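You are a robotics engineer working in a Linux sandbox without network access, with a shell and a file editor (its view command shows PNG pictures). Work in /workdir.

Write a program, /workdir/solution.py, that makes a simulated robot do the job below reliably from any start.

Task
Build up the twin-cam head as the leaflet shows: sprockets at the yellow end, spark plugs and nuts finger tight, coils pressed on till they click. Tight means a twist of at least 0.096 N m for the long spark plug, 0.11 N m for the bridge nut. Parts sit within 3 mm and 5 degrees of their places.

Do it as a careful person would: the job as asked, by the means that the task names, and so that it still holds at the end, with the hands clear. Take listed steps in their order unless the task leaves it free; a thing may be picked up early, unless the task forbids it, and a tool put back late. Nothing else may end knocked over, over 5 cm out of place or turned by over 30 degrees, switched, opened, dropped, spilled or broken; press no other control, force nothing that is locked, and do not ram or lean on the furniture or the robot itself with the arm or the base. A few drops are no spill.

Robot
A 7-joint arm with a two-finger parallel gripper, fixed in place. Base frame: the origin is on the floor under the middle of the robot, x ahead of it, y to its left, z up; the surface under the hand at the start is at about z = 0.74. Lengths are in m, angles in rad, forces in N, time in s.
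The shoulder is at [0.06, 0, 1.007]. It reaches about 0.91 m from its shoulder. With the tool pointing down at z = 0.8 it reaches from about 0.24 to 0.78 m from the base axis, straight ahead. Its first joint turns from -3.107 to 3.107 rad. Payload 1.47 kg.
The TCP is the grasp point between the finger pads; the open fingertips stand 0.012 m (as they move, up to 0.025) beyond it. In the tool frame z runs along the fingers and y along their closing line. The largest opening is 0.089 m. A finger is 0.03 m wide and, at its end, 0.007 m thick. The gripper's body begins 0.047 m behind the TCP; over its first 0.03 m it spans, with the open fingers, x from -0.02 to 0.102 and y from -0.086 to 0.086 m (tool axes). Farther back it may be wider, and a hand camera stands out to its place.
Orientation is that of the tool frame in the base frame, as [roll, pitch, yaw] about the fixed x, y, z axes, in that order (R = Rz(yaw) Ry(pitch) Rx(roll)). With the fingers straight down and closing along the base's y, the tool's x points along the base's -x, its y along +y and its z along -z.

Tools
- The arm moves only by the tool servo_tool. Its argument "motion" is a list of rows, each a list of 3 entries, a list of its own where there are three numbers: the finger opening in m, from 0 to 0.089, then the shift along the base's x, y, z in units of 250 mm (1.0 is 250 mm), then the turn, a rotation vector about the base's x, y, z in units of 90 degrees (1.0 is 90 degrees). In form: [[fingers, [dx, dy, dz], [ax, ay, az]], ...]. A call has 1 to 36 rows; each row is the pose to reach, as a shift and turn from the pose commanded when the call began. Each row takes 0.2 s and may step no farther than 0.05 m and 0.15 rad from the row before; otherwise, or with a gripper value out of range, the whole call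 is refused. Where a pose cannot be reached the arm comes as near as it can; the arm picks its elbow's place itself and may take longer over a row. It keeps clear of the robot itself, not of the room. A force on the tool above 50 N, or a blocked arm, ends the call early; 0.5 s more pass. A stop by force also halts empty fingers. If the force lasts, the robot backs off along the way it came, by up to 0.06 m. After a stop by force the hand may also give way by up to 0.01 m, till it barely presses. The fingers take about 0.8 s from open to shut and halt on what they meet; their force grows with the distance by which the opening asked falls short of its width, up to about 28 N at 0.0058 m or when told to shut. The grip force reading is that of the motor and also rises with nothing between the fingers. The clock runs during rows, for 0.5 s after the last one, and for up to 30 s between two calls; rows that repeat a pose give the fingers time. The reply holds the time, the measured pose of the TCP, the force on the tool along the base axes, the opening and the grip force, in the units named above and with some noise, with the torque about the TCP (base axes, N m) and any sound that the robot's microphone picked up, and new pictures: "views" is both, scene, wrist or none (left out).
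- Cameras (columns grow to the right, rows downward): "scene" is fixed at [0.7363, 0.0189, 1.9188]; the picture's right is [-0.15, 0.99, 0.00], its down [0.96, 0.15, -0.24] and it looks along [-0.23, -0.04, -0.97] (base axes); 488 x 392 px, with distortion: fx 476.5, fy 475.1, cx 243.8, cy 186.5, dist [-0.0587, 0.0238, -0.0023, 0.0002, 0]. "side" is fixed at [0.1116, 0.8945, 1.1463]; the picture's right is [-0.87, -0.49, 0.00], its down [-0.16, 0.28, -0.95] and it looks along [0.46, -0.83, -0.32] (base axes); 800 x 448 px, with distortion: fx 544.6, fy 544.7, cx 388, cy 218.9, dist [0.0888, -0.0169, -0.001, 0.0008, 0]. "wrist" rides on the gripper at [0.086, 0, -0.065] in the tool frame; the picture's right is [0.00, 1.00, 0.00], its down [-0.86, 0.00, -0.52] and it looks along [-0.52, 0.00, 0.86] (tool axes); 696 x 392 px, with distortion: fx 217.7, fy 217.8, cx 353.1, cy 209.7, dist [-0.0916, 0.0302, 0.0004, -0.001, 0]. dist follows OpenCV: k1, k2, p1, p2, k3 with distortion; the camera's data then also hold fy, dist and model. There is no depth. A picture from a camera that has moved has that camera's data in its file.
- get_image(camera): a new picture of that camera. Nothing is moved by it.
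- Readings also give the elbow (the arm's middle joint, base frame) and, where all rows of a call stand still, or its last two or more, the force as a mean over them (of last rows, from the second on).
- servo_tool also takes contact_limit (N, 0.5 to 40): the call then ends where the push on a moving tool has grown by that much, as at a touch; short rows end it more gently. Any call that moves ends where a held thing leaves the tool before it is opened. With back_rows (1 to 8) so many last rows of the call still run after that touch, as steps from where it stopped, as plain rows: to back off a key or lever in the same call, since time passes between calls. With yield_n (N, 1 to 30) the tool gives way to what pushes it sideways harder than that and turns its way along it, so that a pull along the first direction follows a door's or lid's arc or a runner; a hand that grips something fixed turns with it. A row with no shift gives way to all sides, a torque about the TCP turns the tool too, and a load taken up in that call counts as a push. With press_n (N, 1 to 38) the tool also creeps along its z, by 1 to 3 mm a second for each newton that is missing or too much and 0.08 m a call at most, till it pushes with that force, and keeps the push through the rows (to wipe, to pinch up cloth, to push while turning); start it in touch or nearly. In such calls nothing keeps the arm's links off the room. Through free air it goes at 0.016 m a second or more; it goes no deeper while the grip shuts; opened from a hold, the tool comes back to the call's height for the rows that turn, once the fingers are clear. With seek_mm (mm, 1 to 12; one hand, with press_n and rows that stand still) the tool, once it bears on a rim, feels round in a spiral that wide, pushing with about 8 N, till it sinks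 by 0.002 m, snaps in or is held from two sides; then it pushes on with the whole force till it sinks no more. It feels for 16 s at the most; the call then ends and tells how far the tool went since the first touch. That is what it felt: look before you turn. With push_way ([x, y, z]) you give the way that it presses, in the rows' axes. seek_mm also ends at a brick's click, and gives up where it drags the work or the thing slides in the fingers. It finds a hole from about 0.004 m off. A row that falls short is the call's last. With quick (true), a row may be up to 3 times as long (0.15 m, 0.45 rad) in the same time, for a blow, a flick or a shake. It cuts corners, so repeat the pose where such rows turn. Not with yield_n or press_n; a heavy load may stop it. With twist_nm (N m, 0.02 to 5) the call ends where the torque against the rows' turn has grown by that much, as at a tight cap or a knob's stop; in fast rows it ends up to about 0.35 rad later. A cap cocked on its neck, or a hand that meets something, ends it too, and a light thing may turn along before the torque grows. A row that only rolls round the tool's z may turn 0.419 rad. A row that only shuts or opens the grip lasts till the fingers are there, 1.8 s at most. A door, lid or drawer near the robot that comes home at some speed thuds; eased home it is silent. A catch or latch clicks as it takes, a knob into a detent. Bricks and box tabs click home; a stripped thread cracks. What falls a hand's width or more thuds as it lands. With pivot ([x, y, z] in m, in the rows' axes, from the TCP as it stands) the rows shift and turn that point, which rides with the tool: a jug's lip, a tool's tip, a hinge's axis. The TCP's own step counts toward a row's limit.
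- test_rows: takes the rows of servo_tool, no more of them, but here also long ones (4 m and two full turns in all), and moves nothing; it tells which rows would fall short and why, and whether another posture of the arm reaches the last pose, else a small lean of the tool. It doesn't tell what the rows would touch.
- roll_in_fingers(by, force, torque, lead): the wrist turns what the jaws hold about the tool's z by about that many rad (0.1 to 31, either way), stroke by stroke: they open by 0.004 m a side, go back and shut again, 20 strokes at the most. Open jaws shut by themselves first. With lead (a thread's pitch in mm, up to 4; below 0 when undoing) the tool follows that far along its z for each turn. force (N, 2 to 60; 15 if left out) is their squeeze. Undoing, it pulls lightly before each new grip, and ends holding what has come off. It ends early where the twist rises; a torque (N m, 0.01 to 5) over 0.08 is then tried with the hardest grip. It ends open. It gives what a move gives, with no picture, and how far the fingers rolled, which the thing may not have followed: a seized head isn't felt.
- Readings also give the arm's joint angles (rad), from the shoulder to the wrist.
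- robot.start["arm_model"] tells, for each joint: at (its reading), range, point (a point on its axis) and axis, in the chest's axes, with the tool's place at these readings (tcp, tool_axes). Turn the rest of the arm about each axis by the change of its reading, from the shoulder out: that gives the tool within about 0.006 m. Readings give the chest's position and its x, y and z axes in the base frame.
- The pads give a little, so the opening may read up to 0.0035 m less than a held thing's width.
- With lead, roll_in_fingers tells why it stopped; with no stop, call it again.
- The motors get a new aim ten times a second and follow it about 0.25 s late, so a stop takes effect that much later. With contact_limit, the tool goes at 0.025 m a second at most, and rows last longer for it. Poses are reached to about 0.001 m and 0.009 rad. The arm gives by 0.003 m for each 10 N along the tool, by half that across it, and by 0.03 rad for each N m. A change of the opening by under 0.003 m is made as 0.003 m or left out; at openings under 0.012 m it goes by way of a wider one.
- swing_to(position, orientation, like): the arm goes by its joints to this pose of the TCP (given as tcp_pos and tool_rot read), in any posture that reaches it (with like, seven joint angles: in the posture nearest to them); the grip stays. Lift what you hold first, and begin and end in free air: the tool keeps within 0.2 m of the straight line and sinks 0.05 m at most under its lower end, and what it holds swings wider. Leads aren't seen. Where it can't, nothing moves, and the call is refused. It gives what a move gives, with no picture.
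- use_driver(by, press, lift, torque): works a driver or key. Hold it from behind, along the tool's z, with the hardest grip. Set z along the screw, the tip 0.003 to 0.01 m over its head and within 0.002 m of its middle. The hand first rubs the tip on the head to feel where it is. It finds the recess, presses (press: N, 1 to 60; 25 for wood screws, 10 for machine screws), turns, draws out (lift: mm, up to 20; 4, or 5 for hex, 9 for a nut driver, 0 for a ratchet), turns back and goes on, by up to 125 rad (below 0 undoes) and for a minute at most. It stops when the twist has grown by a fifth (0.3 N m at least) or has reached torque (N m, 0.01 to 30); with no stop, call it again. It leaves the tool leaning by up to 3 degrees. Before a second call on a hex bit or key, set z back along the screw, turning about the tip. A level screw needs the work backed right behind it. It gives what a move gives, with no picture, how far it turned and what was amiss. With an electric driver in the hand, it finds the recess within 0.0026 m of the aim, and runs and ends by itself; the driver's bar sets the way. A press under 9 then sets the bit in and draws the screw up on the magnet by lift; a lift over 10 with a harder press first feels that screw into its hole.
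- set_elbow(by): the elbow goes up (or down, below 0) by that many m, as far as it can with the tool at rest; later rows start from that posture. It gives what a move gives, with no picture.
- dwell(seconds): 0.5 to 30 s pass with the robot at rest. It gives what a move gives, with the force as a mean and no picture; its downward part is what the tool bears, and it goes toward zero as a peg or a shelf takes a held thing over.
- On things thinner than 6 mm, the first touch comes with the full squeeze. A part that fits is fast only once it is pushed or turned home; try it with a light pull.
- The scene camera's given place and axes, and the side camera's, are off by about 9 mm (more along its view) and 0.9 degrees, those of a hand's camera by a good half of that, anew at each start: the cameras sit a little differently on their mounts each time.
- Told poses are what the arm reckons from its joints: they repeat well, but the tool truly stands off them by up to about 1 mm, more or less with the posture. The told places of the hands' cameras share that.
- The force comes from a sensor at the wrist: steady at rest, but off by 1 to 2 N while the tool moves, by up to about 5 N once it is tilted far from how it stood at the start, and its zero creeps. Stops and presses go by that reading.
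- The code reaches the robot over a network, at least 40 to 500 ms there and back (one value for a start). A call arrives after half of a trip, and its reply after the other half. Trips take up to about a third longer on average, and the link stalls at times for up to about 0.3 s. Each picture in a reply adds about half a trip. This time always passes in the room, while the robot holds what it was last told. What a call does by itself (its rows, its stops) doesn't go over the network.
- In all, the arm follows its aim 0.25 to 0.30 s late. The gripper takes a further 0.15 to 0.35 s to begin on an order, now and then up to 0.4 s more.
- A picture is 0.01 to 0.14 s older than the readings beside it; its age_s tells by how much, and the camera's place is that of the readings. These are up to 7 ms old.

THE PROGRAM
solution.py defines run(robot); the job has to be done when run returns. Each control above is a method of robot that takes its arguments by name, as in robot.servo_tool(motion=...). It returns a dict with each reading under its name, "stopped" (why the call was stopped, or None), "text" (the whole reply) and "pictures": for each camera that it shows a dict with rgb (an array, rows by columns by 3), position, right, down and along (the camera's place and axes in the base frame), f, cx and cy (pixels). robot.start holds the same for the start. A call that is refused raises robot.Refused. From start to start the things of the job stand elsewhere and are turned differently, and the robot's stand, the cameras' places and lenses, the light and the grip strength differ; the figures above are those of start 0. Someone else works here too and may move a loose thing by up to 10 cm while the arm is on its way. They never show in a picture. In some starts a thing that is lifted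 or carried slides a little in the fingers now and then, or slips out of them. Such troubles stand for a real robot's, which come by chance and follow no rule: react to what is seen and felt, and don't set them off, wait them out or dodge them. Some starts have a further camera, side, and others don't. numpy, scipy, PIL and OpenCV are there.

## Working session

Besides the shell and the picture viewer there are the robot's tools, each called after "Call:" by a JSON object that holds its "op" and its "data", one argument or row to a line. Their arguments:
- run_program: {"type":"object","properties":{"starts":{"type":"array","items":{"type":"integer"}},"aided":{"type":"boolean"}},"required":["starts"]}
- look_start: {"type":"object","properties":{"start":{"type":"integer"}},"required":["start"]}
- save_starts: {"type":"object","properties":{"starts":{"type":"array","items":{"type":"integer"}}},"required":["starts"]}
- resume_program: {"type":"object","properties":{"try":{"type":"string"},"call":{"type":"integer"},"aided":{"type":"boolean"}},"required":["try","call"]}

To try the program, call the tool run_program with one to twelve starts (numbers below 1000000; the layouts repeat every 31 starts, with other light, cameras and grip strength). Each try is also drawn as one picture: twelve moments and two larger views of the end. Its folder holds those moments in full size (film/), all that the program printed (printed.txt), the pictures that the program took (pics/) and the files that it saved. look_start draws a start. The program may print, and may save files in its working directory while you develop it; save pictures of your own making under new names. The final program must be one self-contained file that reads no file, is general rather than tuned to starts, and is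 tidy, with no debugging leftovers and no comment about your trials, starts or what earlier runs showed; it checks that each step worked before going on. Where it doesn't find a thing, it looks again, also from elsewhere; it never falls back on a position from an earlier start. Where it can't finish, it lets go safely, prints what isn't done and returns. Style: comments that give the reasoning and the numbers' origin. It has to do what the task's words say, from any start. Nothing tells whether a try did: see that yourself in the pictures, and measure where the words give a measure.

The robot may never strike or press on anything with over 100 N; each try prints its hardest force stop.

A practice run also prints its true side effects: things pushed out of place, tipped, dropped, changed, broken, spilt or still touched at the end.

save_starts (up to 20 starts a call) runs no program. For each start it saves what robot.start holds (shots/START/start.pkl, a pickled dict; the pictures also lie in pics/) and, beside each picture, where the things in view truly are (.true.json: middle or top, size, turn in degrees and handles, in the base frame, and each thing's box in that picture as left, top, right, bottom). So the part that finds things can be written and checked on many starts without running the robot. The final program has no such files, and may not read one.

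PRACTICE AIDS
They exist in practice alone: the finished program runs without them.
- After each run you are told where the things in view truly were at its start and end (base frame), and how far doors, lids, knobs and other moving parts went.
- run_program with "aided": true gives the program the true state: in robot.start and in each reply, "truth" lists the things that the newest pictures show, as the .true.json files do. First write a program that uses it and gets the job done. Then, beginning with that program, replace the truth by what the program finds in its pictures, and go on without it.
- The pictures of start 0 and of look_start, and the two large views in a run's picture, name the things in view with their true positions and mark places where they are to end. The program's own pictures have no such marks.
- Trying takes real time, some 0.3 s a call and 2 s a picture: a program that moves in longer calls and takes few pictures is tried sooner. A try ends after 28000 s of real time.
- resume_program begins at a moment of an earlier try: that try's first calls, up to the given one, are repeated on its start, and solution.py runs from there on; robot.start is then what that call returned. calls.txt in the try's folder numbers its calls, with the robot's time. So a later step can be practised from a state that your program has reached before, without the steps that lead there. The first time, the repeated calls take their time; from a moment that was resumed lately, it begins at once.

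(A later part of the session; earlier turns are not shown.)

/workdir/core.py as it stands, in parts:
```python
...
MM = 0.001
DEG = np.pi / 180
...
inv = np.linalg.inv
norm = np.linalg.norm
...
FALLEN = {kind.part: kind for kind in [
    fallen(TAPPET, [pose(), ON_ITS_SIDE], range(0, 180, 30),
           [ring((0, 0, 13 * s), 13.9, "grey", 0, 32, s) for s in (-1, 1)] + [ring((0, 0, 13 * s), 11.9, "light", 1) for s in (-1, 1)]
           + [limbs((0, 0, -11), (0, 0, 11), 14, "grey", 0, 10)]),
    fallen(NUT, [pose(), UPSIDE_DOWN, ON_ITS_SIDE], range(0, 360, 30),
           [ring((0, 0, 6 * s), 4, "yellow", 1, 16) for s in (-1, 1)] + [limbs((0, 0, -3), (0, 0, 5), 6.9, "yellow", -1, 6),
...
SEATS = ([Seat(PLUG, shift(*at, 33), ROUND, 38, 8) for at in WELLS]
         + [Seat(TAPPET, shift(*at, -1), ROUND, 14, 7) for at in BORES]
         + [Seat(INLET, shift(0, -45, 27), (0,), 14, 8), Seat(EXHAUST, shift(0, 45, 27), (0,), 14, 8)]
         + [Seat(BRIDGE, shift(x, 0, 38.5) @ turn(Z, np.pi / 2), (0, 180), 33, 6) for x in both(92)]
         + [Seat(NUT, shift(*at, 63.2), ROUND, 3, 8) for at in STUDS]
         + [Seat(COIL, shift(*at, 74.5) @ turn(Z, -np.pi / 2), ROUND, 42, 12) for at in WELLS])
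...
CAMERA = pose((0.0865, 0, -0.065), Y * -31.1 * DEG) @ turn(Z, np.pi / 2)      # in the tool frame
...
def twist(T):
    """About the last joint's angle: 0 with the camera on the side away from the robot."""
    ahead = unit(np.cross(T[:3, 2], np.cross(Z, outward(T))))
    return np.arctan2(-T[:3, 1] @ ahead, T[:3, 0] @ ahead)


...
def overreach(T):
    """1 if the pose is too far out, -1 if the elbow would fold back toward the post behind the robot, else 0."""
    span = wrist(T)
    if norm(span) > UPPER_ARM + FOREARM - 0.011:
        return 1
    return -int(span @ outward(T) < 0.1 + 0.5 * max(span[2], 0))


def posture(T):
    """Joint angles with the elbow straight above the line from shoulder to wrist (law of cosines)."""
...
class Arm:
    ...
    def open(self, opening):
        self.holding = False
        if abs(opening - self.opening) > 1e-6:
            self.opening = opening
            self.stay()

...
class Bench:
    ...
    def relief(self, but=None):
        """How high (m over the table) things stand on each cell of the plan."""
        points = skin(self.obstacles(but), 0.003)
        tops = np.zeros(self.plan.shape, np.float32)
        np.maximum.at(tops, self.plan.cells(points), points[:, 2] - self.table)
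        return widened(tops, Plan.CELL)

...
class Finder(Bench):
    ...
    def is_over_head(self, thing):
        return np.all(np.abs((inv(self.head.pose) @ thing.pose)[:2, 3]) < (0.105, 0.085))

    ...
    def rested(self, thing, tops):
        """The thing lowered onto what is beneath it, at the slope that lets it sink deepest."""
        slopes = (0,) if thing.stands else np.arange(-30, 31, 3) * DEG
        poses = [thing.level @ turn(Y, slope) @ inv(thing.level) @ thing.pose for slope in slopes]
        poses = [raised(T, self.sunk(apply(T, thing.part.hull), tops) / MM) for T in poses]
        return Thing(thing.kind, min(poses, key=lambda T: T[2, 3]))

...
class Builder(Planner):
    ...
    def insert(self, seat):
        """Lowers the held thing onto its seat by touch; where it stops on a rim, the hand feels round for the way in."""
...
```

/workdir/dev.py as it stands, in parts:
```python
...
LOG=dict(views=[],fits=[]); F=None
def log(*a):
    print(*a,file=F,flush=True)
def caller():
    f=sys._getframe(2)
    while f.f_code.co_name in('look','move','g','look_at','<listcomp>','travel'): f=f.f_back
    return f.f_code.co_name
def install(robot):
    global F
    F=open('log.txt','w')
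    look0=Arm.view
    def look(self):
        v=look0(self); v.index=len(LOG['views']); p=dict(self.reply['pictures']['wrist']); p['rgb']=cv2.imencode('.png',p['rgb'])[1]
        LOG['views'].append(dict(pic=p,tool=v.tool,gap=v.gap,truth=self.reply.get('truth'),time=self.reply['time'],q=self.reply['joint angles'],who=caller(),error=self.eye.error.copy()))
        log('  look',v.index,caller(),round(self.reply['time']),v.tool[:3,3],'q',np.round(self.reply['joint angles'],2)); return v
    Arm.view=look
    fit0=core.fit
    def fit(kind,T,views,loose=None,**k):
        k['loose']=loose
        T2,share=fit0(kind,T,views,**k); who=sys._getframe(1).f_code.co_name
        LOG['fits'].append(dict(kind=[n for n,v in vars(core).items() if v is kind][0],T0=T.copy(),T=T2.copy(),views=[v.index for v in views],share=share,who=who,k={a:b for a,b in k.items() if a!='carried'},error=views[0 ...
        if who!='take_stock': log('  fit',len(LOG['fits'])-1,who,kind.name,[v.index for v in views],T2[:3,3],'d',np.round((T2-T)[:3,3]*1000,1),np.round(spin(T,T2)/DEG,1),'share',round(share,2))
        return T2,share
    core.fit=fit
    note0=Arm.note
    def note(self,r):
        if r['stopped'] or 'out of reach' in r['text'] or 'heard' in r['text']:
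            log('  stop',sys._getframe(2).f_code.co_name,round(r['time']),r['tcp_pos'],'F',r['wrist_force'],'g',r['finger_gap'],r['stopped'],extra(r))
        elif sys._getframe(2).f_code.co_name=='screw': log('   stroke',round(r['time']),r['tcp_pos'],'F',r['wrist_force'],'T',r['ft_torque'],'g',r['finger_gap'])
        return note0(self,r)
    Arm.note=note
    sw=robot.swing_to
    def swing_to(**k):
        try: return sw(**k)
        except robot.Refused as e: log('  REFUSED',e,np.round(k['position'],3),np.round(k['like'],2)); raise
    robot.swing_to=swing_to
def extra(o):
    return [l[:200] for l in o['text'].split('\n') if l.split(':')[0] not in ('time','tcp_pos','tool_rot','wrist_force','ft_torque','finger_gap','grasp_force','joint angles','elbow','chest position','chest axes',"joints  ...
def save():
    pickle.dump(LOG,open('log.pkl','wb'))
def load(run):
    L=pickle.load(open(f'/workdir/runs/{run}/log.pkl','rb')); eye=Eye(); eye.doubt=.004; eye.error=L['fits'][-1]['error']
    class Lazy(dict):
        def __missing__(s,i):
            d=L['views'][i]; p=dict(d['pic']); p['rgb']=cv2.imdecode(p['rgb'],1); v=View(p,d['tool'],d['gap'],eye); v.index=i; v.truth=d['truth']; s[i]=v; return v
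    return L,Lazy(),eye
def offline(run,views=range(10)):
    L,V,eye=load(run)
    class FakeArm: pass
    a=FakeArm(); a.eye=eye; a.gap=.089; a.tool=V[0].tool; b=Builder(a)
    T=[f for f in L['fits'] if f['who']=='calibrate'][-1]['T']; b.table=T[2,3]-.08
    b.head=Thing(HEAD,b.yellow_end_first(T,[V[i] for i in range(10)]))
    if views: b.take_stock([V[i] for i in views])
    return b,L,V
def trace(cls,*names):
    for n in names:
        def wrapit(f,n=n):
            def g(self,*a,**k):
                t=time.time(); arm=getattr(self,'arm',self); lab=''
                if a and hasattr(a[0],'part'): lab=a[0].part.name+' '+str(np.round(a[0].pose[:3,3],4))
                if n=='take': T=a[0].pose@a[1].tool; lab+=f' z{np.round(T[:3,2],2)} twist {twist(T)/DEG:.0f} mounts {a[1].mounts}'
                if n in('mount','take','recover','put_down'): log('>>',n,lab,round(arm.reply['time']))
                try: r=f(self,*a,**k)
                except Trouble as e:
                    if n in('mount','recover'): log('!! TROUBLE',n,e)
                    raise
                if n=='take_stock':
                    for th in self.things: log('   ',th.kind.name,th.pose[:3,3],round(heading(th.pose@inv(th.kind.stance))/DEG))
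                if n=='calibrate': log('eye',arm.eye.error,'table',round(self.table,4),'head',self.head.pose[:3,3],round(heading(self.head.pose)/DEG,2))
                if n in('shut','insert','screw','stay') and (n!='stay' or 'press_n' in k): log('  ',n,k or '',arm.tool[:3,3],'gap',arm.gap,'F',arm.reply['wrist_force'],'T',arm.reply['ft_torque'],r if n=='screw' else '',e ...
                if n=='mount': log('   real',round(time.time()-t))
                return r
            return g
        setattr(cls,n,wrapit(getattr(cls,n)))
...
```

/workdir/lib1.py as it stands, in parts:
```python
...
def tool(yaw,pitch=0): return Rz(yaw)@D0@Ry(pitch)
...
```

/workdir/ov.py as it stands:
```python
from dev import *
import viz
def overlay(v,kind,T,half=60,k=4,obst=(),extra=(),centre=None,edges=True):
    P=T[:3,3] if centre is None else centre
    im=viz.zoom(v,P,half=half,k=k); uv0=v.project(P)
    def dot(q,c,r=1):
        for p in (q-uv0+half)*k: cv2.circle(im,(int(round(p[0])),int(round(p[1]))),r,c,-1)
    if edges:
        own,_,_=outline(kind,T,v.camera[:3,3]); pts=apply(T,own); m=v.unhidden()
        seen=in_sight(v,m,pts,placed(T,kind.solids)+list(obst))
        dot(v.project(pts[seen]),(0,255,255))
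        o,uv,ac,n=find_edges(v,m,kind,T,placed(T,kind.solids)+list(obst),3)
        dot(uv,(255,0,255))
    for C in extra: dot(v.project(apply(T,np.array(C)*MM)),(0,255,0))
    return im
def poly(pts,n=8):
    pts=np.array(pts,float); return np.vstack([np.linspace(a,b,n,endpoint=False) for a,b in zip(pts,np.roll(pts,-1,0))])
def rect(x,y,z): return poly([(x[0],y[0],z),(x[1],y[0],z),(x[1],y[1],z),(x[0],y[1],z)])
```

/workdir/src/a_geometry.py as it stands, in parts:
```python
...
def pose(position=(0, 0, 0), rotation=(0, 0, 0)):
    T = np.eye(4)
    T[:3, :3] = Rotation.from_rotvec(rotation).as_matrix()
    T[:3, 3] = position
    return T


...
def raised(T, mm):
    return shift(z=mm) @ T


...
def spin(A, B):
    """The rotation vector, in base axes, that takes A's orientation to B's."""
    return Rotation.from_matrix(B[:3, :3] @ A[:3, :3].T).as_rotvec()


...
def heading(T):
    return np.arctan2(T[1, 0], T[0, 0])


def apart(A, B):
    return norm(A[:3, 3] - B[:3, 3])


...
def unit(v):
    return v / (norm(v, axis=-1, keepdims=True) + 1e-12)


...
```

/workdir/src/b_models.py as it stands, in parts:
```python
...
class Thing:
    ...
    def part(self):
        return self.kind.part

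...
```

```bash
        It is turned about the closing line (a camshaft about its length) as far as the hand can lean before it meets
        the table. What is left within about 35 degrees of a rest falls the remaining way by itself. A bridge that
        lies wrong is stood on its end first, where it can be taken across its other faces."""
        part, T = thing.part, inv(thing.level) @ thing.pose
        hinge = X if part in (INLET, EXHAUST) else T[:3, :3] @ grip.tool[:3, 1]
        slope = turn(Y, -6 * DEG * (part in (INLET, EXHAUST)))      # it rests on the sprocket and the far journal
        angles = np.arange(-100, 101) * DEG if part not in (PLUG, COIL) else np.zeros(1)
        ups = Rotation.from_rotvec(np.outer(angles, hinge)).as_matrix() @ T[:3, :3]
        upness = np.abs(ups[:, 2, 0]) if part is BRIDGE and T[2, 2] < 0.5 and not thing.stands else ups[:, 2, 2]
        missing = np.arccos(np.clip(upness, -1, 1)) * (len(angles) > 1)
        ups = slope[2, :3] @ ups
        hand = apply(grip.tool, np.vstack(hand_points(round(grip.width + grip.spare))))
        lowest = (ups @ part.hull.T).min(1)
        falls = np.maximum(lowest - (ups @ hand.T).min(1) + 0.0015, 0)
        feasible = (falls < 0.003) & (ups @ grip.tool[:3, 2] < -0.48)
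        if not feasible.any():
            return None, np.pi
        best = np.argmin(np.where(feasible, missing, 9))
        return raised(slope @ turn(hinge, angles[best]) @ T, (falls[best] - lowest[best]) / MM), missing[best]

    def way_aside(self, thing, grip, seat):
        """Where to put a thing down: on open mat, near by, clear of all else, and so that it can be taken again."""
        held, missing = self.righting(thing, grip)
        if held is None:
            return None
        solids = self.obstacles(thing)
        taken = (widened(np.uint8(~self.mat), 0.02) > 0) | self.plan.under(solids, 0)
        free = cv2.distanceTransform(np.uint8(~taken), cv2.DIST_L2, 3) * Plan.CELL
        facing = heading(held @ grip.tool @ DOWN)
        goals = []
        for radius, angle, yaw in product(range(340, 701, 30), range(-66, 67, 3), range(-135, 136, 45)):
            goal = pose(SHOULDER * (1, 1, 0) + self.table * Z, Z * angle * DEG) @ shift(x=radius) @ turn(Z, yaw * DEG - facing) @ held
            margin = free[self.plan.cells(apply(goal, thing.part.hull[::3]))].min()
            crowding = max((0.07 if missing > 0.1 or held[2, 3] > 0.04 else 0.04) - margin, 0)     # what may topple needs more room
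            if margin > 0.018:
                goals.append((apart(goal, thing.pose) + abs(radius - 520) * MM + 8 * crowding + abs(yaw) / 3000, goal))
        goals.sort(key=lambda goal: goal[0])
        handy = (goal for _, goal in goals
                 if any(self.ranked([(0, goal @ grip.tool, grip.width + grip.spare, True)], solids, 8, back=60)))
        for goal in islice(handy, 60):
            there = Thing(thing.kind, goal)
            if missing > 0.1 or (any(self.picks(there, grips_for(there))) if there.stands and there.part is BRIDGE
                                 else self.mounting_grip(there, seat)):
                return goal
        return None

    def moving_grip(self, thing, seat):
        """A grip to turn the thing upright with or to lay it handier, and the place for that."""
        grips = [replace(grip, cost=grip.cost + self.righting(thing, grip)[1] / (10 * DEG)) for grip in grips_for(thing)]
        for grip in islice(self.picks(thing, grips), 6):
            goal = self.way_aside(thing, grip, seat)
            if goal is not None:
                return grip, goal
        raise Trouble(f"there is no way to take the {thing.kind.name}")
'''
open(p,'w').write(s)
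p='/workdir/src/a_geometry.py'; s=open(p).read()
s=s.replace('from itertools import product','from itertools import islice, product')
open(p,'w').write(s)
E
cat > src/g_job.py <<'E'


# ---------------------------------------------------------------- the job

class Builder(Planner):
    def __init__(self, arm):
        super().__init__(arm)
        self.held = self.grip = None        # the thing keeps the pose that it was taken from
        self.lost = None                    # as it was last seen

    def choose(self, seat):
        """The thing to go for: one that lies on the head, else the nearest that can go straight to the seat."""
        if not self.loose(seat.part) and not self.search(seat.part):
            raise Missing(f"no {seat.part.name} is to be seen")
        things = sorted(self.loose(seat.part), key=lambda thing: apart(thing.pose, self.head.pose @ seat.pose))
        for suits in (self.is_over_head, lambda thing: self.mounting_grip(thing, seat),
                      lambda thing: any(self.picks(thing, grips_for(thing))), lambda thing: True):
            for thing in filter(suits, things):
                return thing
        return None

    def take(self, thing, grip, views):
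        arm, opening = self.arm, (grip.width + grip.spare) * MM
        self.travel(thing.pose @ grip.tool @ shift(z=-60))
        arm.open(opening)
        view = arm.look()
        thing.tried.append(thing.pose @ grip.tool)
        if self.matched(thing, thing, [view], 3)[0] > 0.3:
            thing.pose = self.matched(thing, thing, views + [view], 2)[1].pose
        elif len(thing.tried) == 1 and not thing.kind.stances:
            raise Trouble(f"the {thing.kind.name} has been moved")
        tool = thing.pose @ grip.tool
        arm.move(tool @ shift(z=-45), speed=0.1)
        if arm.feel(tool):
            raise Trouble(f"the fingers touched something beside the {thing.kind.name}")
        arm.settle(tool)
        arm.shut()
        gap = arm.gap / MM
        if abs(gap - grip.width) > 3:
            arm.open(opening)
            raise Trouble(f"the fingers shut to {gap:.0f} mm on the {thing.kind.name}")
        self.things.remove(thing)
        self.hold(thing, grip)

    def hold(self, thing, grip):
        self.held, self.grip = thing, grip
        self.carried = apply(inv(grip.tool), thing.part.hull)

    def let_go(self, by):
        thing = self.held
        thing.kind, thing.pose = FALLEN[thing.part], self.arm.tool @ inv(self.grip.tool)
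        self.things.append(thing)
        self.held = self.carried = None
        self.arm.open(min(self.arm.gap + by * MM, OPEN))
        return thing

    def put_down(self, goal):
        tool = goal @ self.grip.tool
        depth = self.sunk(apply(tool, self.carried), self.relief())     # in a rack or cradle it lies below their tops
        self.carry(raised(tool, 12 + np.clip(depth / MM, 0, 45)))
        self.arm.feel(raised(tool, -4), force=4)
        self.let_go(self.grip.spare)
        self.arm.back_off()

    def check_grip(self, view):
        """Things may slide between the pads: along the fingers, across them, and round the closing line.

        One picture tells that to about 1.5 mm and 2 degrees, so smaller changes are left to the touch."""
        tool, kind = self.arm.tool, FALLEN[self.held.part]
        pads, T = tool @ shift(z=TIP - 8), tool @ inv(self.grip.tool)
        slides = [pose()] + [shift(z=mm) for mm in both(5)] + [turn(Y, angle * DEG) for angle in both(6, 12)]
        fits = [fit(kind, pads @ slide @ inv(pads) @ T, [view], loose=(3, 0.5, 3, 0, 5, 0), axes=pads, start=5) for slide in slides]
        found, share = max(fits, key=lambda result: result[1] + 0.1 * (result is fits[0]))
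        if share > 0.5 and (apart(found, T) > 0.002 or norm(spin(found, T)) > 3.5 * DEG):
            self.hold(self.held, replace(self.grip, tool=inv(found) @ tool))

    def insert(self, seat):
        """Lowers the held thing onto its seat by touch; where it stops on a rim, the hand feels round for the way in."""
        arm, T = self.arm, self.way_onto(seat, self.grip)
        if T is None:
            raise Trouble("there is no room for the hand at the seat")
        self.check_grip(self.carry(raised(T @ self.grip.tool, seat.entry + 10)))
        goal = T @ self.grip.tool
        arm.move(raised(goal, seat.entry + 6), speed=0.08)
        arm.feel(raised(goal, seat.entry + 3), raised(goal, -6))
        if arm.tool[2, 3] - goal[2, 3] > 0.002:
            arm.stay(2, press_n=8, seek_mm=4, push_way=[0, 0, -1])
            arm.feel(raised(arm.tool, -6 - (arm.tool[2, 3] - goal[2, 3]) / MM))
        height = (arm.tool[2, 3] - goal[2, 3]) / MM
        if not -5 < height < max(2.5, seat.entry / 2):
            arm.move(raised(arm.tool, seat.entry + 12 - height), speed=0.08)
            raise Trouble(f"the {seat.part.name} stops {height:.0f} mm from its seat")
        thing = self.let_go(seat.release)
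        thing.seat, thing.pose = seat, pose((*thing.pose[:2, 3], T[2, 3]), Z * heading(T))

    def bring(self, seat):
        """Puts a thing on the seat or, if it lies badly for that, turns it or lays it handier."""
        thing = self.choose(seat)
        if thing is None:           # the search found it in a seat
            return
        try:
            views = self.locate(thing)
        except Trouble:
            self.things.remove(thing)
            self.lost = thing
            raise
        if thing.seat:
            return
        grip = self.mounting_grip(thing, seat)
        if grip:
            self.take(thing, grip, views)
            self.insert(seat)
        else:
            grip, goal = self.moving_grip(thing, seat)
            self.take(thing, grip, views)
            self.put_down(goal)

    def free_sector(self, thing, centre, gap, offsets):
        """The longest stroke round the centre that meets nothing: the hand's offset from it, and the twists at both ends.

        Beside a sprocket the fingers' corners pass only if the nut sits off their middle."""
        twists, solids, strokes = np.arange(-152, 153, 4) * DEG, self.obstacles(thing), []
        for offset in offsets:
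            clear = [self.room(centre @ turn(Z, a - twist(centre)) @ shift(x=offset), gap, solids)[0] > -0.0005 for a in twists]
            strokes += [(offset, *ends) for ends in twists[np.flatnonzero(np.diff(np.r_[0, clear, 0])).reshape(-1, 2) - (0, 1)]]
        if not strokes:
            raise Trouble("there is no room to turn the fingers")
        return max(strokes, key=lambda s: s[2] - s[1] - abs(s[1] + s[2]) / 200 - abs(s[0]) / 10)

    def screw(self, thing):
        """Runs a plug or nut down its thread in long strokes; the last 2 rad are rolled slowly, till the twist is reached."""
        arm, grip = self.arm, grips_for(Thing(thing.part, pose()))[0]
        torque, turns = THREADS[thing.part]
        length, gap = 2 * np.pi * turns, grip.width + 6
        top = pose((*thing.pose[:2, 3], (self.head.pose @ thing.seat.pose @ grip.tool)[2, 3])) @ DOWN

        def at(angle, rolled, offset=0):
            return raised(top, -min(rolled, length) * PITCH / (2 * np.pi)) @ turn(Z, angle - twist(top)) @ shift(x=offset)

        sectors = [self.free_sector(thing, at(0, length), gap, offsets) for offsets in ((0,), (0, 4, -4))]
        start = at(np.mean(sectors[0][1:]), thing.rolled)
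        if apart(arm.tool, start) > 0.005 or arm.tool[2, 2] > -0.995:
            arm.back_off()
            self.travel(raised(start, 50))
            arm.open((gap + 2) * MM)
            if arm.feel(start):
                raise Trouble(f"the fingers touched something beside the {thing.kind.name}")
        while thing.rolled < 1.5 * length:
            is_quick = thing.rolled < length - 2.7
            offset, low, high = sectors[int(is_quick)]
            now = twist(arm.tool)
            first = low + (now - low) % (np.pi / 3)     # the pads meet a nut's flats again
            if high - first < 0.7:
                first = low
            stroke = np.clip(high - first, 0.12, length - 2 - thing.rolled if is_quick else 9)
            back = [at(a, thing.rolled, offset) for a in np.linspace(now, first, int(abs(now - first) / 0.4) + 2)[1:]]
            poses, openings = [arm.tool] + back + back[-1:], [gap * MM] * (len(back) + 2)
            if is_quick:
                ahead = [at(first + a, thing.rolled + a, offset) for a in np.linspace(0, stroke, int(stroke / 0.4) + 2)]
                stopped = arm.send(poses + ahead + ahead[-1:], arm.tool, openings + [0] * (len(ahead) + 1), quick=True)
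                thing.rolled += stroke
                # The arm gives by 0.15 mm for each N across it, so the push along the closing line tells how far it is off.
                top[:3, 3] += arm.tool[:3, 1] * (arm.tool[:3, 1] @ arm.reply["wrist_force"]) * 0.15 * MM
            else:
                arm.send(poses, arm.tool, openings, quick=True)
                stopped = arm.call("roll_in_fingers", by=float(stroke if stroke < 2.7 else 12), lead=PITCH, torque=torque)
                arm.opening = arm.gap
                thing.rolled += float(arm.reply.get("fingers rolled", 0))
                if stopped and "torque" in stopped:
                    thing.pose = raised(self.head.pose @ thing.seat.pose, -turns * PITCH)
                    return
            if arm.gap < 0.007:
                self.things.remove(thing)
                self.lost = thing
                raise Trouble(f"the {thing.kind.name} has fallen off")
            if stopped and is_quick:
                raise Trouble(stopped)
        raise Trouble("the thread does not come tight")

    def line_up(self, coil):
        """Turns the coil on its plug, by the flats of its head, till the connector points the right way."""
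        arm, goal = self.arm, self.head.pose @ coil.seat.pose
        for _ in range(4):
            views = [self.look_at(apply(goal, 0.03 * Z), goal[:3, :3] @ way, 0.17) for way in ((0.6, 0.5, 1), (0.6, -0.5, 1))]
            share, found = self.matched(Thing(STANDING_COIL, coil.pose), coil, views, 4)
            if share < 0.3:
                return self.confirm(coil)
            self.adopt(coil, found, views)
            off = wrapped(heading(coil.pose) - heading(goal))
            if abs(off) < 2.5 * DEG:
                return
            # The coil does not give way to the pads, so they have to meet its flats squarely.
            tools = [goal @ turn(Z, off) @ grip.tool for grip in grips_for(coil) if grip.cost == 0]
            strokes = [(tool, tool @ turn(Z, np.clip(twist(tool) + off, -2.6, 2.6) - twist(tool))) for tool in tools]
            tool, end = min(strokes, key=lambda stroke: max(abs(twist(T)) for T in stroke))
            self.travel(raised(tool, 45))
            arm.open(0.046)
            if arm.feel(tool):
                raise Trouble("the fingers touched the coil's top")
            arm.open(0.0)
            arm.move(*arc(arm.tool, end))
            arm.settle(end)
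            coil.pose = arm.tool @ inv(tool) @ goal @ turn(Z, off)
            arm.open(0.046)
            arm.back_off()
        raise Trouble("the coil does not line up")

    def press_on(self, coil):
        """Presses the coil home with the shut fingertips, no harder than it takes: pads on its sides would slide."""
        arm = self.arm
        top = pose(apply(self.head.pose @ coil.seat.pose, (47 + TIP) * MM * Z), Z * bearing(coil.pose)) @ DOWN
        self.travel(raised(top, 30))
        arm.open(0.0)
        arm.feel(raised(top, -6))
        arm.heard = ""
        for force in (15, 23, 31, 38):
            arm.stay(6, press_n=force)
            coil.has_clicked = "snap" in arm.heard or "click" in arm.heard
            if coil.has_clicked:
                return arm.back_off()
        raise Trouble("the coil does not click")

    def confirm(self, thing):
        """Looks whether a thing that was let go on its seat sits there, the right way up."""
        seat = thing.seat
        views = [self.look_over()] + self.look_round(thing, (90,))
        share, found = self.matched(thing, thing, views, 4, (2, 2, 3, 0, 0, 1))
        if thing.part is TAPPET:
            found.pose = turned_to_shim(found.pose, views)
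        if share < 0.4 or not self.sits(found, seat):
            thing.seat = None
            try:
                self.examine(thing, views)
            except Trouble:
                self.things.remove(thing)
                self.lost = thing
                raise
            if thing.seat is not seat:
                raise Trouble(f"the {thing.kind.name} does not sit")
        return views[0]

    def finish(self, thing):
        if thing.part in THREADS:
            self.screw(thing)
        self.arm.back_off()
        if thing.part is COIL:
            self.line_up(thing)
            if not thing.has_clicked:
                self.press_on(thing)
                self.line_up(thing)
        self.overview = self.look_over() if thing.part in (PLUG, NUT, COIL) else self.confirm(thing)

    def free_hand(self):
        """After trouble: a thing that is still held goes back to where it came from, and the hand draws clear."""
        arm = self.arm
        if self.held and arm.holding:
            return self.put_down(self.held.pose)
        if self.held:
            self.lost = Thing(FALLEN[self.held.part], arm.tool @ inv(self.grip.tool))
            self.held = self.carried = None
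        if arm.opening == 0:
            arm.open(min(arm.gap + 0.008, OPEN))
        if not self.is_clear([arm.tool], 0.015):
            arm.back_off()

    def fill(self, seat):
        """Tells whether the seat came to be filled. What goes missing is looked for at once, as it may lie in the way."""
        went_well = True
        for _ in range(14):
            try:
                if not went_well:
                    self.free_hand()
                went_well = True
                if self.lost:
                    lost, self.lost = self.lost, None
                    self.search(lost.part, lost)
                if not self.on(seat):
                    self.bring(seat)
                if self.on(seat):
                    self.finish(self.on(seat))
                    return True
            except Trouble as trouble:
                print(f"{seat.part.name}: {trouble}")
                went_well = False
        return False

    def withdraw(self):
        """Lets go of whatever is held, no higher than on what is beneath it, and takes the hand up."""
        with suppress(Trouble):
            self.free_hand()
        with suppress(Trouble):
            if self.held and self.arm.holding:
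                self.arm.feel(raised(self.arm.tool, (self.table - self.arm.tool[2, 3]) / MM), force=4)
                self.let_go(10)
        with suppress(Trouble):
            self.arm.rise(self.table + 0.3)


def run(robot):
    builder, undone = Builder(Arm(robot)), list(SEATS)
    try:
        builder.survey()
        builder.overview = builder.look_over()
        while undone and builder.fill(undone[0]):
            undone.pop(0)
    except (Missing, Trouble) as reason:
        print(reason)
    builder.withdraw()
    print("Not done: " + ", ".join(seat.part.name for seat in undone) if undone else "The head is built up.")
E
./build.sh && python3 -c "import core" && python3 -m pyflakes core.py 2>/dev/null | head; wc -l core.py
```

```text
1869 core.py
```

```bash
cd /workdir && cat t6.py | head -60; cat data.py | head -40; ls shots/3 shots/3/pics; python3 -c "
import json,glob
d=json.load(open(glob.glob('shots/3/pics/*scene.true.json')[0])); print(type(d)); print([ (t['name'],t['centre'],t.get('turn'),t.get('tilt')) for t in (d if isinstance(d,list) else d['things'])][:30])"; grep -n "roll_in" runs/014_start0/calls.txt | head -3
```

```text
from ov import *
L,V,eye=load('017_start0')
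def changed(a,b):
    now,before=(np.log(cv2.GaussianBlur(v.rgb.astype(np.float32),(0,0),.8)+25) for v in (a,b))
    now-=np.median(now-before,axis=(0,1))
    k=np.ones((3,3),np.uint8)
    return ramp(np.maximum(now-cv2.dilate(before,k),cv2.erode(before,k)-now).max(2),.03,.12)
ims=[]; o=L['over']
for a,b in zip(o[1:],o[:-1]):
    print(np.round((V[a].tool-V[b].tool)[:3,3]*1000,1),np.round(spin(V[a].tool,V[b].tool)/DEG,2))
    ims.append(V[a].rgb[80:340,215:495,::-1])
for a,b in zip(o[1:],o[:-1]):
    ims.append(np.repeat(np.uint8(255*changed(V[a],V[b]))[80:340,215:495,None],3,2))
cv2.imwrite('v/a.png',viz.tile(ims,5))
def uneven(v,T):
    uv=v.project(apply(T,np.c_[disc(9.5),np.full(len(disc(9.5)),.013)]))[None]
    g=cv2.GaussianBlur(v.maps[0].astype(np.float32),(0,0),.6); x=sample(g,uv)[0]
    lo,mid,hi=np.percentile(x,(5,50,95)); return (hi-lo)/(hi+.1),mid
import glob
for run in ('014_start0','013_start8','015_start0','017_start0'):
    try: L,V,eye=load(run)
    except Exception as e: print(run,e); continue
    out=[]
    for f in L['fits']:
        if f['kind']=='TAPPET' and len(f['views'])==1 and f['share']>.3:
            v=V[f['views'][0]]; u,m=uneven(v,f['T']); ang=np.arccos(unit(v.camera[:3,3]-f['T'][:3,3])[2])/DEG
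            out.append(f"{f['who'][:4]}{v.index}:{ang:.0f}/{u:.2f}")
    print(run,' '.join(out))
L,V,eye=load('015_start0'); T,s=fit(TAPPET,pose((.437,-.518,.754)),[V[44]]); print(s,uneven(V[44],T))
import glob,json,cv2,numpy as np
def pics(run):
    out=[]
    for f in sorted(glob.glob(f'/workdir/runs/{run}/pics/*_wrist.json'))[1:]:
        p=json.load(open(f)); p['rgb']=np.ascontiguousarray(cv2.imread(f[:-5]+'.png')[...,::-1]); out.append(p)
    return out
shots/3:
pics
start.pkl

shots/3/pics:
000_scene.json
000_scene.png
000_scene.true.json
000_side.json
000_side.png
000_side.true.json
000_wrist.json
000_wrist.png
000_wrist.true.json
<class 'dict'>
[('bucket tappet', [0.805, 0.213, 0.753], None, 0), ('bucket tappet', [0.821, 0.305, 0.753], None, 0), ('bucket tappet', [0.421, 0.377, 0.753], None, 0), ('bucket tappet', [0.493, 0.176, 0.753], None, 0), ('bucket tappet', [0.706, 0.141, 0.753], None, 0), ('bucket tappet', [0.848, 0.37, 0.753], None, 0), ('bucket tappet', [0.41, -0.101, 0.753], None, 0), ('bucket tappet', [0.681, 0.465, 0.753], None, 0), ('inlet camshaft', [0.58, -0.314, 0.783], None, 0), ('exhaust camshaft', [0.666, -0.34, 0.783], None, 0), ('cam bridge', [0.517, 0.475, 0.752], None, 0), ('cam bridge', [0.393, 0.085, 0.752], None, 0), ('long spark plug', [0.445, -0.2, 0.788], None, 0), ('long spark plug', [0.445, -0.26, 0.788], None, 0), ('pencil coil', [0.347, -0.304, 0.753], None, 84), ('pencil coil', [0.416, -0.448, 0.754], None, 86)]
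59:59 179.4 s roll_in_fingers
60:60 231.5 s roll_in_fingers
82:82 327.3 s roll_in_fingers
```

```bash
cd /workdir && python3 - <<'E'
s=open('dev.py').read()
s=s.replace('''kind=[n for n,v in vars(core).items() if v is kind][0]''','''kind=kindname(kind)''')
s=s.replace('''def install(robot):''','''def kindname(kind):
    n=[n for n,v in vars(core).items() if v is kind]
    return n[0] if n else 'F_'+[n for n,v in vars(core).items() if v is kind.part][0]
def kind_of(name): return FALLEN[getattr(core,name[2:])] if name[:2]=='F_' else getattr(core,name)
def install(robot):''')
s=s.replace("""('look','move','g','look_at','<listcomp>','travel')""","""('look','move','g','look_at','<listcomp>','travel','look_round')""")
s=s.replace('''    def fit(kind,T,views,loose=None,**k):
        k['loose']=loose
        T2,share=fit0(kind,T,views,**k); who=sys._getframe(1).f_code.co_name
''','''    def fit(kind,T,views,loose=None,axes=None,obstacles=(),**k):
        k.update(loose=loose,axes=axes,obstacles=obstacles)
        T2,share=fit0(kind,T,views,**k); f=sys._getframe(1)
        while f.f_code.co_name in('matched','<genexpr>','<listcomp>','g'): f=f.f_back
        who=f.f_code.co_name
''')
s=s.replace('''        if who!='take_stock': log(''','''        if who not in('take_stock','examine','check_grip') or who=='examine' and share>.4: log(''')
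s=s.replace('''            log('  stop',sys._getframe(2).f_code.co_name,''','''            log('  stop',sys._getframe(3).f_code.co_name,''')
s=s.replace('''elif sys._getframe(2).f_code.co_name=='screw':''','''elif sys._getframe(3).f_code.co_name=='screw':''')
s=s.replace("r['tcp_pos'],'F',r['wrist_force'],'T',r['ft_torque'],'g',r['finger_gap'])","r['tcp_pos'],'F',r['wrist_force'],'T',r['ft_torque'],'g',r['finger_gap'],'q7',r['joint angles'][6])")
i=s.index('def trace(cls')
s=s[:i]+'''def show(th): return f"{kindname(th.kind)} {np.round(th.pose[:3,3],4)} z{np.round(th.pose[:3,2],2)} x{np.round(th.pose[:3,0],2)}"+(f' seat {SEATS.index(th.seat)}' if th.seat else '')
def trace(cls,*names):
    for n in names:
        def wrapit(f,n=n):
            def g(self,*a,**k):
                t=time.time(); arm=getattr(self,'arm',self); lab=''
                if a and isinstance(a[0],Seat): lab=f'{SEATS.index(a[0])} {a[0].part.name}'
                if a and isinstance(a[0],Thing): lab=show(a[0])
                if n=='search': lab=a[0].name+' '+(show(a[1]) if len(a)>1 else '')
                if n=='put_down': lab=f'{np.round(a[0][:3,3],3)} z{np.round(a[0][:3,2],2)}'
                if n=='take': T=a[0].pose@a[1].tool; lab+=f' hand{np.round(T[:3,2],2)} twist {twist(T)/DEG:.0f} mounts {a[1].mounts}'
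                if n in('fill','take','free_hand','put_down','search','examine'): log('>>',n,lab,round(arm.reply['time']))
                if n=='check_grip': before=self.grip
                try: r=f(self,*a,**k)
                except (Trouble,Missing) as e:
                    if not getattr(e,'shown',0): log('!! TROUBLE',n,e,round(arm.reply['time'])); e.shown=1
                    raise
                if n=='take_stock':
                    for th in self.things: log('   ',th.kind.name,th.pose[:3,3],round(heading(th.pose@inv(th.kind.stance))/DEG))
                if n=='check_grip':
                    fs=LOG['fits'][-7:]; D=self.grip.tool@inv(before.tool)
                    log('   grip',fs[0]['views'],[round(x['share'],2) for x in fs],'d',np.round((fs[0]['T']-fs[0]['T0'])[:3,3]*1000,1),np.round(norm(spin(fs[0]['T'],fs[0]['T0']))/DEG,1),'' if self.grip is before else f'CHANGED {np.round(D[:3,3]*1000,1)} {np.round(spin(pose(),D)/DEG,1)}')
                if n=='examine': log('   found',show(a[0]))
                if n=='calibrate': log('eye',arm.eye.error,'table',round(self.table,4),'head',self.head.pose[:3,3],round(heading(self.head.pose)/DEG,2))
                if n in('shut','insert','screw','stay') and (n!='stay' or 'press_n' in k): log('  ',n,k or '',arm.tool[:3,3],'gap',arm.gap,'F',arm.reply['wrist_force'],'T',arm.reply['ft_torque'],round(a[0].rolled,2) if n=='screw' else '',extra(arm.reply))
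                if n=='fill': log('   real',round(time.time()-t)); LOG.setdefault('states',[]).append([(kindname(t.kind),t.pose.copy(),t.seat and SEATS.index(t.seat)) for t in self.things])
                return r
            return g
        setattr(cls,n,wrapit(getattr(cls,n)))
def main(robot,job=None):
    install(robot); trace(Builder,'fill','bring','finish','take','free_hand','put_down','take_stock','calibrate','insert','screw','search','examine','check_grip'); trace(Arm,'shut','stay')
    try: (job or core.run)(robot)
    except Exception: log(traceback.format_exc()); raise
    finally: save()
'''
open('dev.py','w').write(s)
E
cat > mock.py <<'E'
"""kinematic smoke test: no physics, vision stubbed"""
import sys,os,random; os.makedirs('/tmp/mock',exist_ok=True); os.chdir('/tmp/mock'); sys.path.insert(0,'/workdir')
import dev; from dev import *
run_name=sys.argv[1]; slip=float(sys.argv[2]) if len(sys.argv)>2 else 0
b0,L,V=offline(run_name); pic=dict(L['views'][0]['pic']); pic['rgb']=cv2.imdecode(pic['rgb'],1)
random.seed(int(sys.argv[3]) if len(sys.argv)>3 else 0)
class Robot:
    class Refused(Exception): pass
    def __init__(s): s.T=V[0].tool.copy(); s.gap=.089; s.t=0; s.width=0; s.b=None; s.start=s.reply()
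    def reply(s,stopped=None,text='',**k):
        C=s.T@CAMERA; p=dict(pic,position=C[:3,3].tolist(),right=C[:3,0],down=C[:3,1],along=C[:3,2])
        return dict(time=s.t,tcp_pos=np.round(s.T[:3,3],5).tolist(),tool_rot=Rotation.from_matrix(s.T[:3,:3]).as_euler('xyz').tolist(),wrist_force=[0,0,0],ft_torque=[0,0,0],finger_gap=s.gap,stopped=stopped,text=text+(stopped or ''),pictures=dict(wrist=p),**{'joint angles':posture(s.T)},**k)
    def servo_tool(s,motion,views=None,contact_limit=None,quick=False,press_n=None,**k):
        assert 1<=len(motion)<=36,len(motion)
        T0=s.T.copy(); last=T0; who=[sys._getframe(i).f_code.co_name for i in range(1,7)]
        for g,d,r in motion:
            assert 0<=g<=.089,g
            T=pose(rotation=np.array(r)*np.pi/2)@T0; T[:3,3]=T0[:3,3]+np.array(d)*.25; w=spin(last,T); f=3 if quick else 1
            assert apart(T,last)<=.05*f+1e-9 and norm(w)<=.15*f+1e-9 or apart(T,last)<1e-4 and norm(w)<.419 and abs(unit(w)@T[:3,2])>.999,(apart(T,last),norm(w),who)
            last=T; s.t+=.2; s.gap=g if g>0 else s.width
            if overreach(T) and not contact_limit: log('  (overreach)',who[2:5],T[:3,3])
        s.T=last; s.t+=.7
        if s.b.arm.holding and 'move' in who and random.random()<slip:
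            s.gap=0; return s.reply('the held thing left the tool')
        if contact_limit and ('insert' in who or 'press_on' in who or 'put_down' in who): s.T=raised(s.T,6 if 'put_down' not in who else 4); return s.reply('touch')
        return s.reply(text='heard: snap' if press_n and press_n>20 else '')
    def swing_to(s,position,orientation,like):
        s.T=pose(position,Rotation.from_euler('xyz',orientation).as_rotvec()); s.t+=3; return s.reply()
    def roll_in_fingers(s,by,lead,torque):
        assert .1<=by<=31; s.gap=s.width+.008; s.n=getattr(s,'n',0)+by; hit=s.n>2; s.n*=not hit
        return s.reply('torque' if hit else None,**{'fingers rolled':by})
robot=Robot()
def survey(self):
    robot.b=self; self.table,self.head,self.things,self.plan,self.mat=b0.table,b0.head,b0.things,b0.plan,b0.mat
Builder.survey=survey
core.fit=lambda kind,T,views,**k:(T.copy(),.9)
core.turned_to_connector=core.turned_to_shim=lambda T,v:T
take0=Builder.take
def take(self,th,grip,views): robot.width=grip.width*MM; return take0(self,th,grip,views)
Builder.take=take
screw0=Builder.screw
def screw(self,th): robot.width=.012; return screw0(self,th)
Builder.screw=screw
def suspects(self,part,last):
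    T=pose((.45+random.random()*.1,-.5+random.random()*.05,.76),Z*random.random()*6)@random.choice(FALLEN[part].stances)
    yield [self.rested(Thing(FALLEN[part],T),self.relief())]
Finder.suspects=suspects
ex0=Finder.examine
def examine(self,th,views,is_known=True):
    if not th.seat and not self.is_over_head(th):     # falls to its nearest rest
        lv=th.level; th.pose=pose(lv[:3,3],Z*heading(lv))@inv(lv)@th.pose; th.pose=self.rested(th,self.relief(th)).pose
    return ex0(self,th,views,True)
Finder.examine=examine
Finder.sightings=lambda *a,**k:[]
dev.save=lambda:0
t=time.time(); dev.main(robot); print('sim',round(robot.t),'real',round(time.time()-t))
E
(timeout 570 python3 mock.py 014_start0 2>&1 | tail -20; grep -E ">>|!!|overreach|real" /tmp/mock/log.txt | cut -c1-160 | head -120)
```

```text
The head is built up.
sim 1370 real 38
>> fill 0 spark plug 6
>> take PLUG [ 0.4612 -0.214   0.7888] z[0. 0. 1.] x[ 1. -0. -0.] hand[-0. -0. -1.] twist 2 mounts True 9
   real 2
>> fill 1 spark plug 70
>> take PLUG [ 0.4494 -0.2728  0.7887] z[-0. -0.  1.] x[ 1. -0.  0.] hand[ 0.  0. -1.] twist -5 mounts True 77
   real 2
>> fill 2 tappet 138
>> take TAPPET [ 0.3993 -0.0138  0.7538] z[0. 0. 1.] x[1. 0. 0.] hand[-0. -0. -1.] twist 13 mounts True 141
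   real 1
>> fill 3 tappet 167
>> take TAPPET [ 0.695  -0.0377  0.7535] z[0. 0. 1.] x[1. 0. 0.] hand[ 0. -0. -1.] twist -3 mounts True 175
   real 2
>> fill 4 tappet 200
>> take TAPPET [0.5331 0.2551 0.7539] z[0. 0. 1.] x[1. 0. 0.] hand[ 0. -0. -1.] twist -2 mounts True 209
   real 2
>> fill 5 tappet 238
>> take TAPPET [0.5952 0.4201 0.7538] z[0. 0. 1.] x[1. 0. 0.] hand[ 0. -0. -1.] twist -7 mounts True 246
   real 2
>> fill 6 tappet 275
>> take TAPPET [0.5206 0.4365 0.7537] z[0. 0. 1.] x[1. 0. 0.] hand[ 0. -0. -1.] twist -2 mounts True 284
   real 2
>> fill 7 tappet 314
>> take TAPPET [0.7392 0.2437 0.7533] z[0. 0. 1.] x[1. 0. 0.] hand[ 0.18  0.18 -0.97] twist -25 mounts False 323
>> put_down [0.51  0.26  0.754] z[0. 0. 1.] 332
>> examine F_TAPPET [0.5103 0.26   0.7538] z[0. 0. 1.] x[ 0.97 -0.26  0.  ] 344
>> take F_TAPPET [0.5103 0.26   0.7538] z[0. 0. 1.] x[ 0.97 -0.26  0.  ] hand[ 0. -0. -1.] twist -0 mounts True 355
   real 4
>> fill 8 tappet 384
>> take TAPPET [0.7483 0.3308 0.7534] z[0. 0. 1.] x[1. 0. 0.] hand[ 0.22  0.13 -0.97] twist -4 mounts False 393
>> put_down [0.51  0.26  0.754] z[0. 0. 1.] 401
>> examine F_TAPPET [0.5103 0.26   0.7538] z[-0.  0.  1.] x[1. 0. 0.] 413
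>> take F_TAPPET [0.5103 0.26   0.7538] z[0. 0. 1.] x[1. 0. 0.] hand[ 0. -0. -1.] twist 0 mounts True 424
   real 4
>> fill 9 tappet 456
>> take TAPPET [0.7233 0.4498 0.7536] z[0. 0. 1.] x[1. 0. 0.] hand[ 0.43  0.25 -0.87] twist 4 mounts False 465
>> put_down [0.604 0.441 0.754] z[0. 0. 1.] 473
>> examine F_TAPPET [0.604  0.4405 0.7538] z[ 0. -0.  1.] x[0.99 0.16 0.  ] 484
>> take F_TAPPET [0.604  0.4405 0.7538] z[ 0. -0.  1.] x[ 0.99  0.16 -0.  ] hand[ 0. -0. -1.] twist 0 mounts True 496
   real 4
>> fill 10 inlet camshaft 529
>> take INLET [ 0.6134 -0.3121  0.7841] z[-0.  0.  1.] x[ 0. -1.  0.] hand[ 0. -0. -1.] twist 61 mounts True 544
   real 1
>> fill 11 exhaust camshaft 575
>> take EXHAUST [ 0.7035 -0.3118  0.7848] z[-0.  0.  1.] x[ 0. -1.  0.] hand[ 0.17 -0.   -0.98] twist 64 mounts True 591
   real 1
>> fill 12 bridge 618
>> take BRIDGE [0.4368 0.1221 0.7521] z[0. 0. 1.] x[-0.96  0.27  0.  ] hand[ 0.  0. -1.] twist -146 mounts True 626
   real 1
>> fill 13 bridge 662
>> take BRIDGE [0.4764 0.1946 0.7521] z[0. 0. 1.] x[-0.99  0.17  0.  ] hand[-0. -0. -1.] twist 35 mounts True 665
   real 1
>> fill 14 nut 694
>> take NUT [0.3626 0.2021 0.7468] z[0. 0. 1.] x[1. 0. 0.] hand[ 0. -0. -1.] twist 4 mounts True 703
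   real 2
>> fill 15 nut 780
>> take NUT [0.5121 0.3236 0.7469] z[0. 0. 1.] x[1. 0. 0.] hand[ 0. -0. -1.] twist 6 mounts True 788
   real 2
>> fill 16 nut 866
>> take NUT [0.4252 0.2922 0.7468] z[0. 0. 1.] x[1. 0. 0.] hand[ 0. -0. -1.] twist -6 mounts True 874
   real 2
>> fill 17 nut 995
>> take NUT [0.3476 0.4029 0.7468] z[0. 0. 1.] x[1. 0. 0.] hand[ 0. -0. -1.] twist -6 mounts True 1004
   real 2
>> fill 18 coil 1128
>> take COIL [ 0.4229 -0.4466  0.7622] z[-0.44  0.87  0.2 ] x[-0.81 -0.48  0.34] hand[ 0.26 -0.51 -0.82] twist 10 mounts True 1143
   real 1
>> fill 19 coil 1232
>> take COIL [ 0.3611 -0.3186  0.7536] z[ 0.17 -0.98  0.03] x[-0.    0.03  1.  ] hand[ 0.   -0.03 -1.  ] twist 33 mounts False 1248
>> put_down [ 0.488 -0.476  0.757] z[-0.74 -0.67 -0.  ] 1257
>> examine F_COIL [ 0.4882 -0.4756  0.7568] z[-0.74 -0.67 -0.  ] x[ 0. -0.  1.] 1271
>> take F_COIL [ 0.4882 -0.4756  0.7554] z[-0.74 -0.67  0.05] x[0.04 0.03 1.  ] hand[ 0.51  0.46 -0.73] twist -90 mounts True 1280
   real 3
>> free_hand  1369
```

```bash
cd /workdir && for a in "013_start8 0.06 1" "015_start1 0.08 2"; do timeout 280 python3 mock.py $a 2>&1 | tail -4; grep -E "!!|overreach|search|put_down|Error" /tmp/mock/log.txt | cut -c1-130 | head -40; done
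```

```text
nut: there is no way to take the nut
nut: there is no way to take the nut
Not done: nut, coil, coil
sim 2038 real 73
!! TROUBLE insert it slipped out of the fingers 197
>> search tappet F_TAPPET [0.7189 0.1253 0.7879] z[-0.  0.  1.] x[ 1. -0.  0.] 198
  look 16 search 208 [ 0.5051 -0.4496  0.8829] q [-0.79  0.37  0.    2.05  0.    0.18  0.  ]
!! TROUBLE insert it slipped out of the fingers 284
>> search tappet F_TAPPET [ 0.5252 -0.0219  0.8409] z[ 0. -0.  1.] x[ 0.71 -0.71 -0.  ] 285
  look 28 search 295 [ 0.4877 -0.4696  0.9007] q [-0.83  0.35  0.    2.03  0.    0.23 -0.  ]
!! TROUBLE insert it slipped out of the fingers 329
>> search tappet F_TAPPET [ 0.5252 -0.0219  0.8449] z[-0.  0.  1.] x[ 0.71 -0.71  0.  ] 330
  look 34 search 340 [ 0.4457 -0.4474  0.8749] q [-0.86  0.28  0.    2.22  0.    0.1   0.  ]
>> put_down [0.715 0.139 0.755] z[0. 0. 1.] 445
>> put_down [0.513 0.453 0.755] z[0. 0. 1.] 539
>> put_down [ 0.406 -0.427  0.758] z[0.05 0.04 1.  ] 620
>> put_down [ 0.406 -0.427  0.763] z[0.45 0.06 0.89] 711
>> put_down [0.398 0.036 0.765] z[-0.01  0.1   0.99] 838
!! TROUBLE insert it slipped out of the fingers 959
>> search bridge F_BRIDGE [ 0.5703 -0.0919  0.9034] z[-0.  0.  1.] x[-1. -0.  0.] 960
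  look 128 search 970 [ 0.4428 -0.4239  0.8506] q [-0.84  0.29  0.    2.3   0.    0.01  0.  ]
>> put_down [ 0.406 -0.427  0.822] z[-0.63  0.78  0.  ] 1000
>> put_down [0.4   0.    0.758] z[ 0.   -0.03  1.  ] 1043
!! TROUBLE insert it slipped out of the fingers 1090
>> search bridge F_BRIDGE [ 0.5703 -0.0919  0.9094] z[-0.  0.  1.] x[1. 0. 0.] 1091
  look 149 search 1100 [ 0.4995 -0.4306  0.8768] q [-0.78  0.34  0.    2.12  0.    0.14 -0.  ]
>> put_down [ 0.448 -0.431  0.822] z[0.74 0.67 0.  ] 1130
>> put_down [ 0.511 -0.365  0.753] z[-0. -0.  1.] 1187
!! TROUBLE insert it slipped out of the fingers 1268
>> search nut F_NUT [0.5017 0.0921 0.8941] z[ 0. -0.  1.] x[ 0.87 -0.5  -0.  ] 1271
  look 176 search 1280 [ 0.4759 -0.4315  0.8495] q [-0.8   0.36  0.    2.19  0.    0.05 -0.  ]
!! TROUBLE insert it slipped out of the fingers 1314
>> search nut F_NUT [0.3624 0.348  0.7619] z[-0.  0.  1.] x[1. 0. 0.] 1315
  look 182 search 1326 [ 0.4469 -0.4601  0.8705] q [-0.87  0.31  0.    2.18  0.    0.1   0.  ]
!! TROUBLE insert it slipped out of the fingers 1444
>> search nut F_NUT [0.6387 0.0921 0.8981] z[-0.  0.  1.] x[ 0.87 -0.5   0.  ] 1445
  look 192 search 1454 [ 0.5161 -0.4675  0.8821] q [-0.8   0.43  0.    1.96  0.    0.21 -0.  ]
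>> put_down [ 0.406 -0.427  0.753] z[-0.24 -0.97  0.09] 1492
!! TROUBLE put_down it slipped out of the fingers 1493
>> search nut F_NUT [ 0.504  -0.4607  0.764 ] z[ 0.79 -0.58 -0.21] x[-0.17  0.12 -0.98] 1494
  look 201 search 1505 [ 0.4976 -0.4582  0.8645] q [-0.81  0.41  0.    2.05  0.    0.14  0.  ]
>> put_down [ 0.406 -0.427  0.755] z[-0.39  0.48  0.79] 1540
>> put_down [ 0.406 -0.427  0.752] z[ 0.48 -0.05  0.87] 1679
!! TROUBLE bring there is no way to take the nut 1853
spark plug: there is no way to take the spark plug
spark plug: there is no way to take the spark plug
Not done: spark plug, spark plug, tappet, tappet, tappet, tappet, tappet, tappet, tappet, tappet, inlet camshaft, exhaust camshaft, bridge, bridge, nut, nut, nut, nut, coil, coil
sim 324 real 63
!! TROUBLE insert it slipped out of the fingers 27
>> search spark plug F_PLUG [0.5202 0.0404 0.8981] z[ 0. -0.  1.] x[0.87 0.5  0.  ] 28
  look 4 search 37 [ 0.4319 -0.4277  0.8578] q [-0.86  0.26  0.    2.32  0.    0.02 -0.  ]
!! TROUBLE insert it slipped out of the fingers 73
>> search spark plug F_PLUG [0.5202 0.0404 0.8981] z[-0.  0.  1.] x[ 0.71  0.71 -0.  ] 74
  look 11 search 82 [ 0.4892 -0.4216  0.9256] q [-0.78  0.21  0.    2.15  0.    0.25 -0.  ]
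>> put_down [ 0.376 -0.486  0.75 ] z[0.21 0.98 0.  ] 115
>> put_down [ 0.376 -0.486  0.75 ] z[ 0.21  0.98 -0.  ] 152
!! TROUBLE put_down it slipped out of the fingers 155
>> search spark plug F_PLUG [ 0.3759 -0.4864  0.7625] z[0.21 0.98 0.  ] x[-0. -0. -1.] 156
  look 26 search 167 [ 0.427  -0.4455  0.8711] q [-0.88  0.25  0.    2.28  0.    0.07 -0.  ]
!! TROUBLE bring there is no way to take the spark plug 193
!! TROUBLE bring there is no way to take the spark plug 207
!! TROUBLE bring there is no way to take the spark plug 221
!! TROUBLE bring there is no way to take the spark plug 235
!! TROUBLE bring there is no way to take the spark plug 249
!! TROUBLE bring there is no way to take the spark plug 264
!! TROUBLE bring there is no way to take the spark plug 278
!! TROUBLE bring there is no way to take the spark plug 292
!! TROUBLE bring there is no way to take the spark plug 306
!! TROUBLE bring there is no way to take the spark plug 320
```

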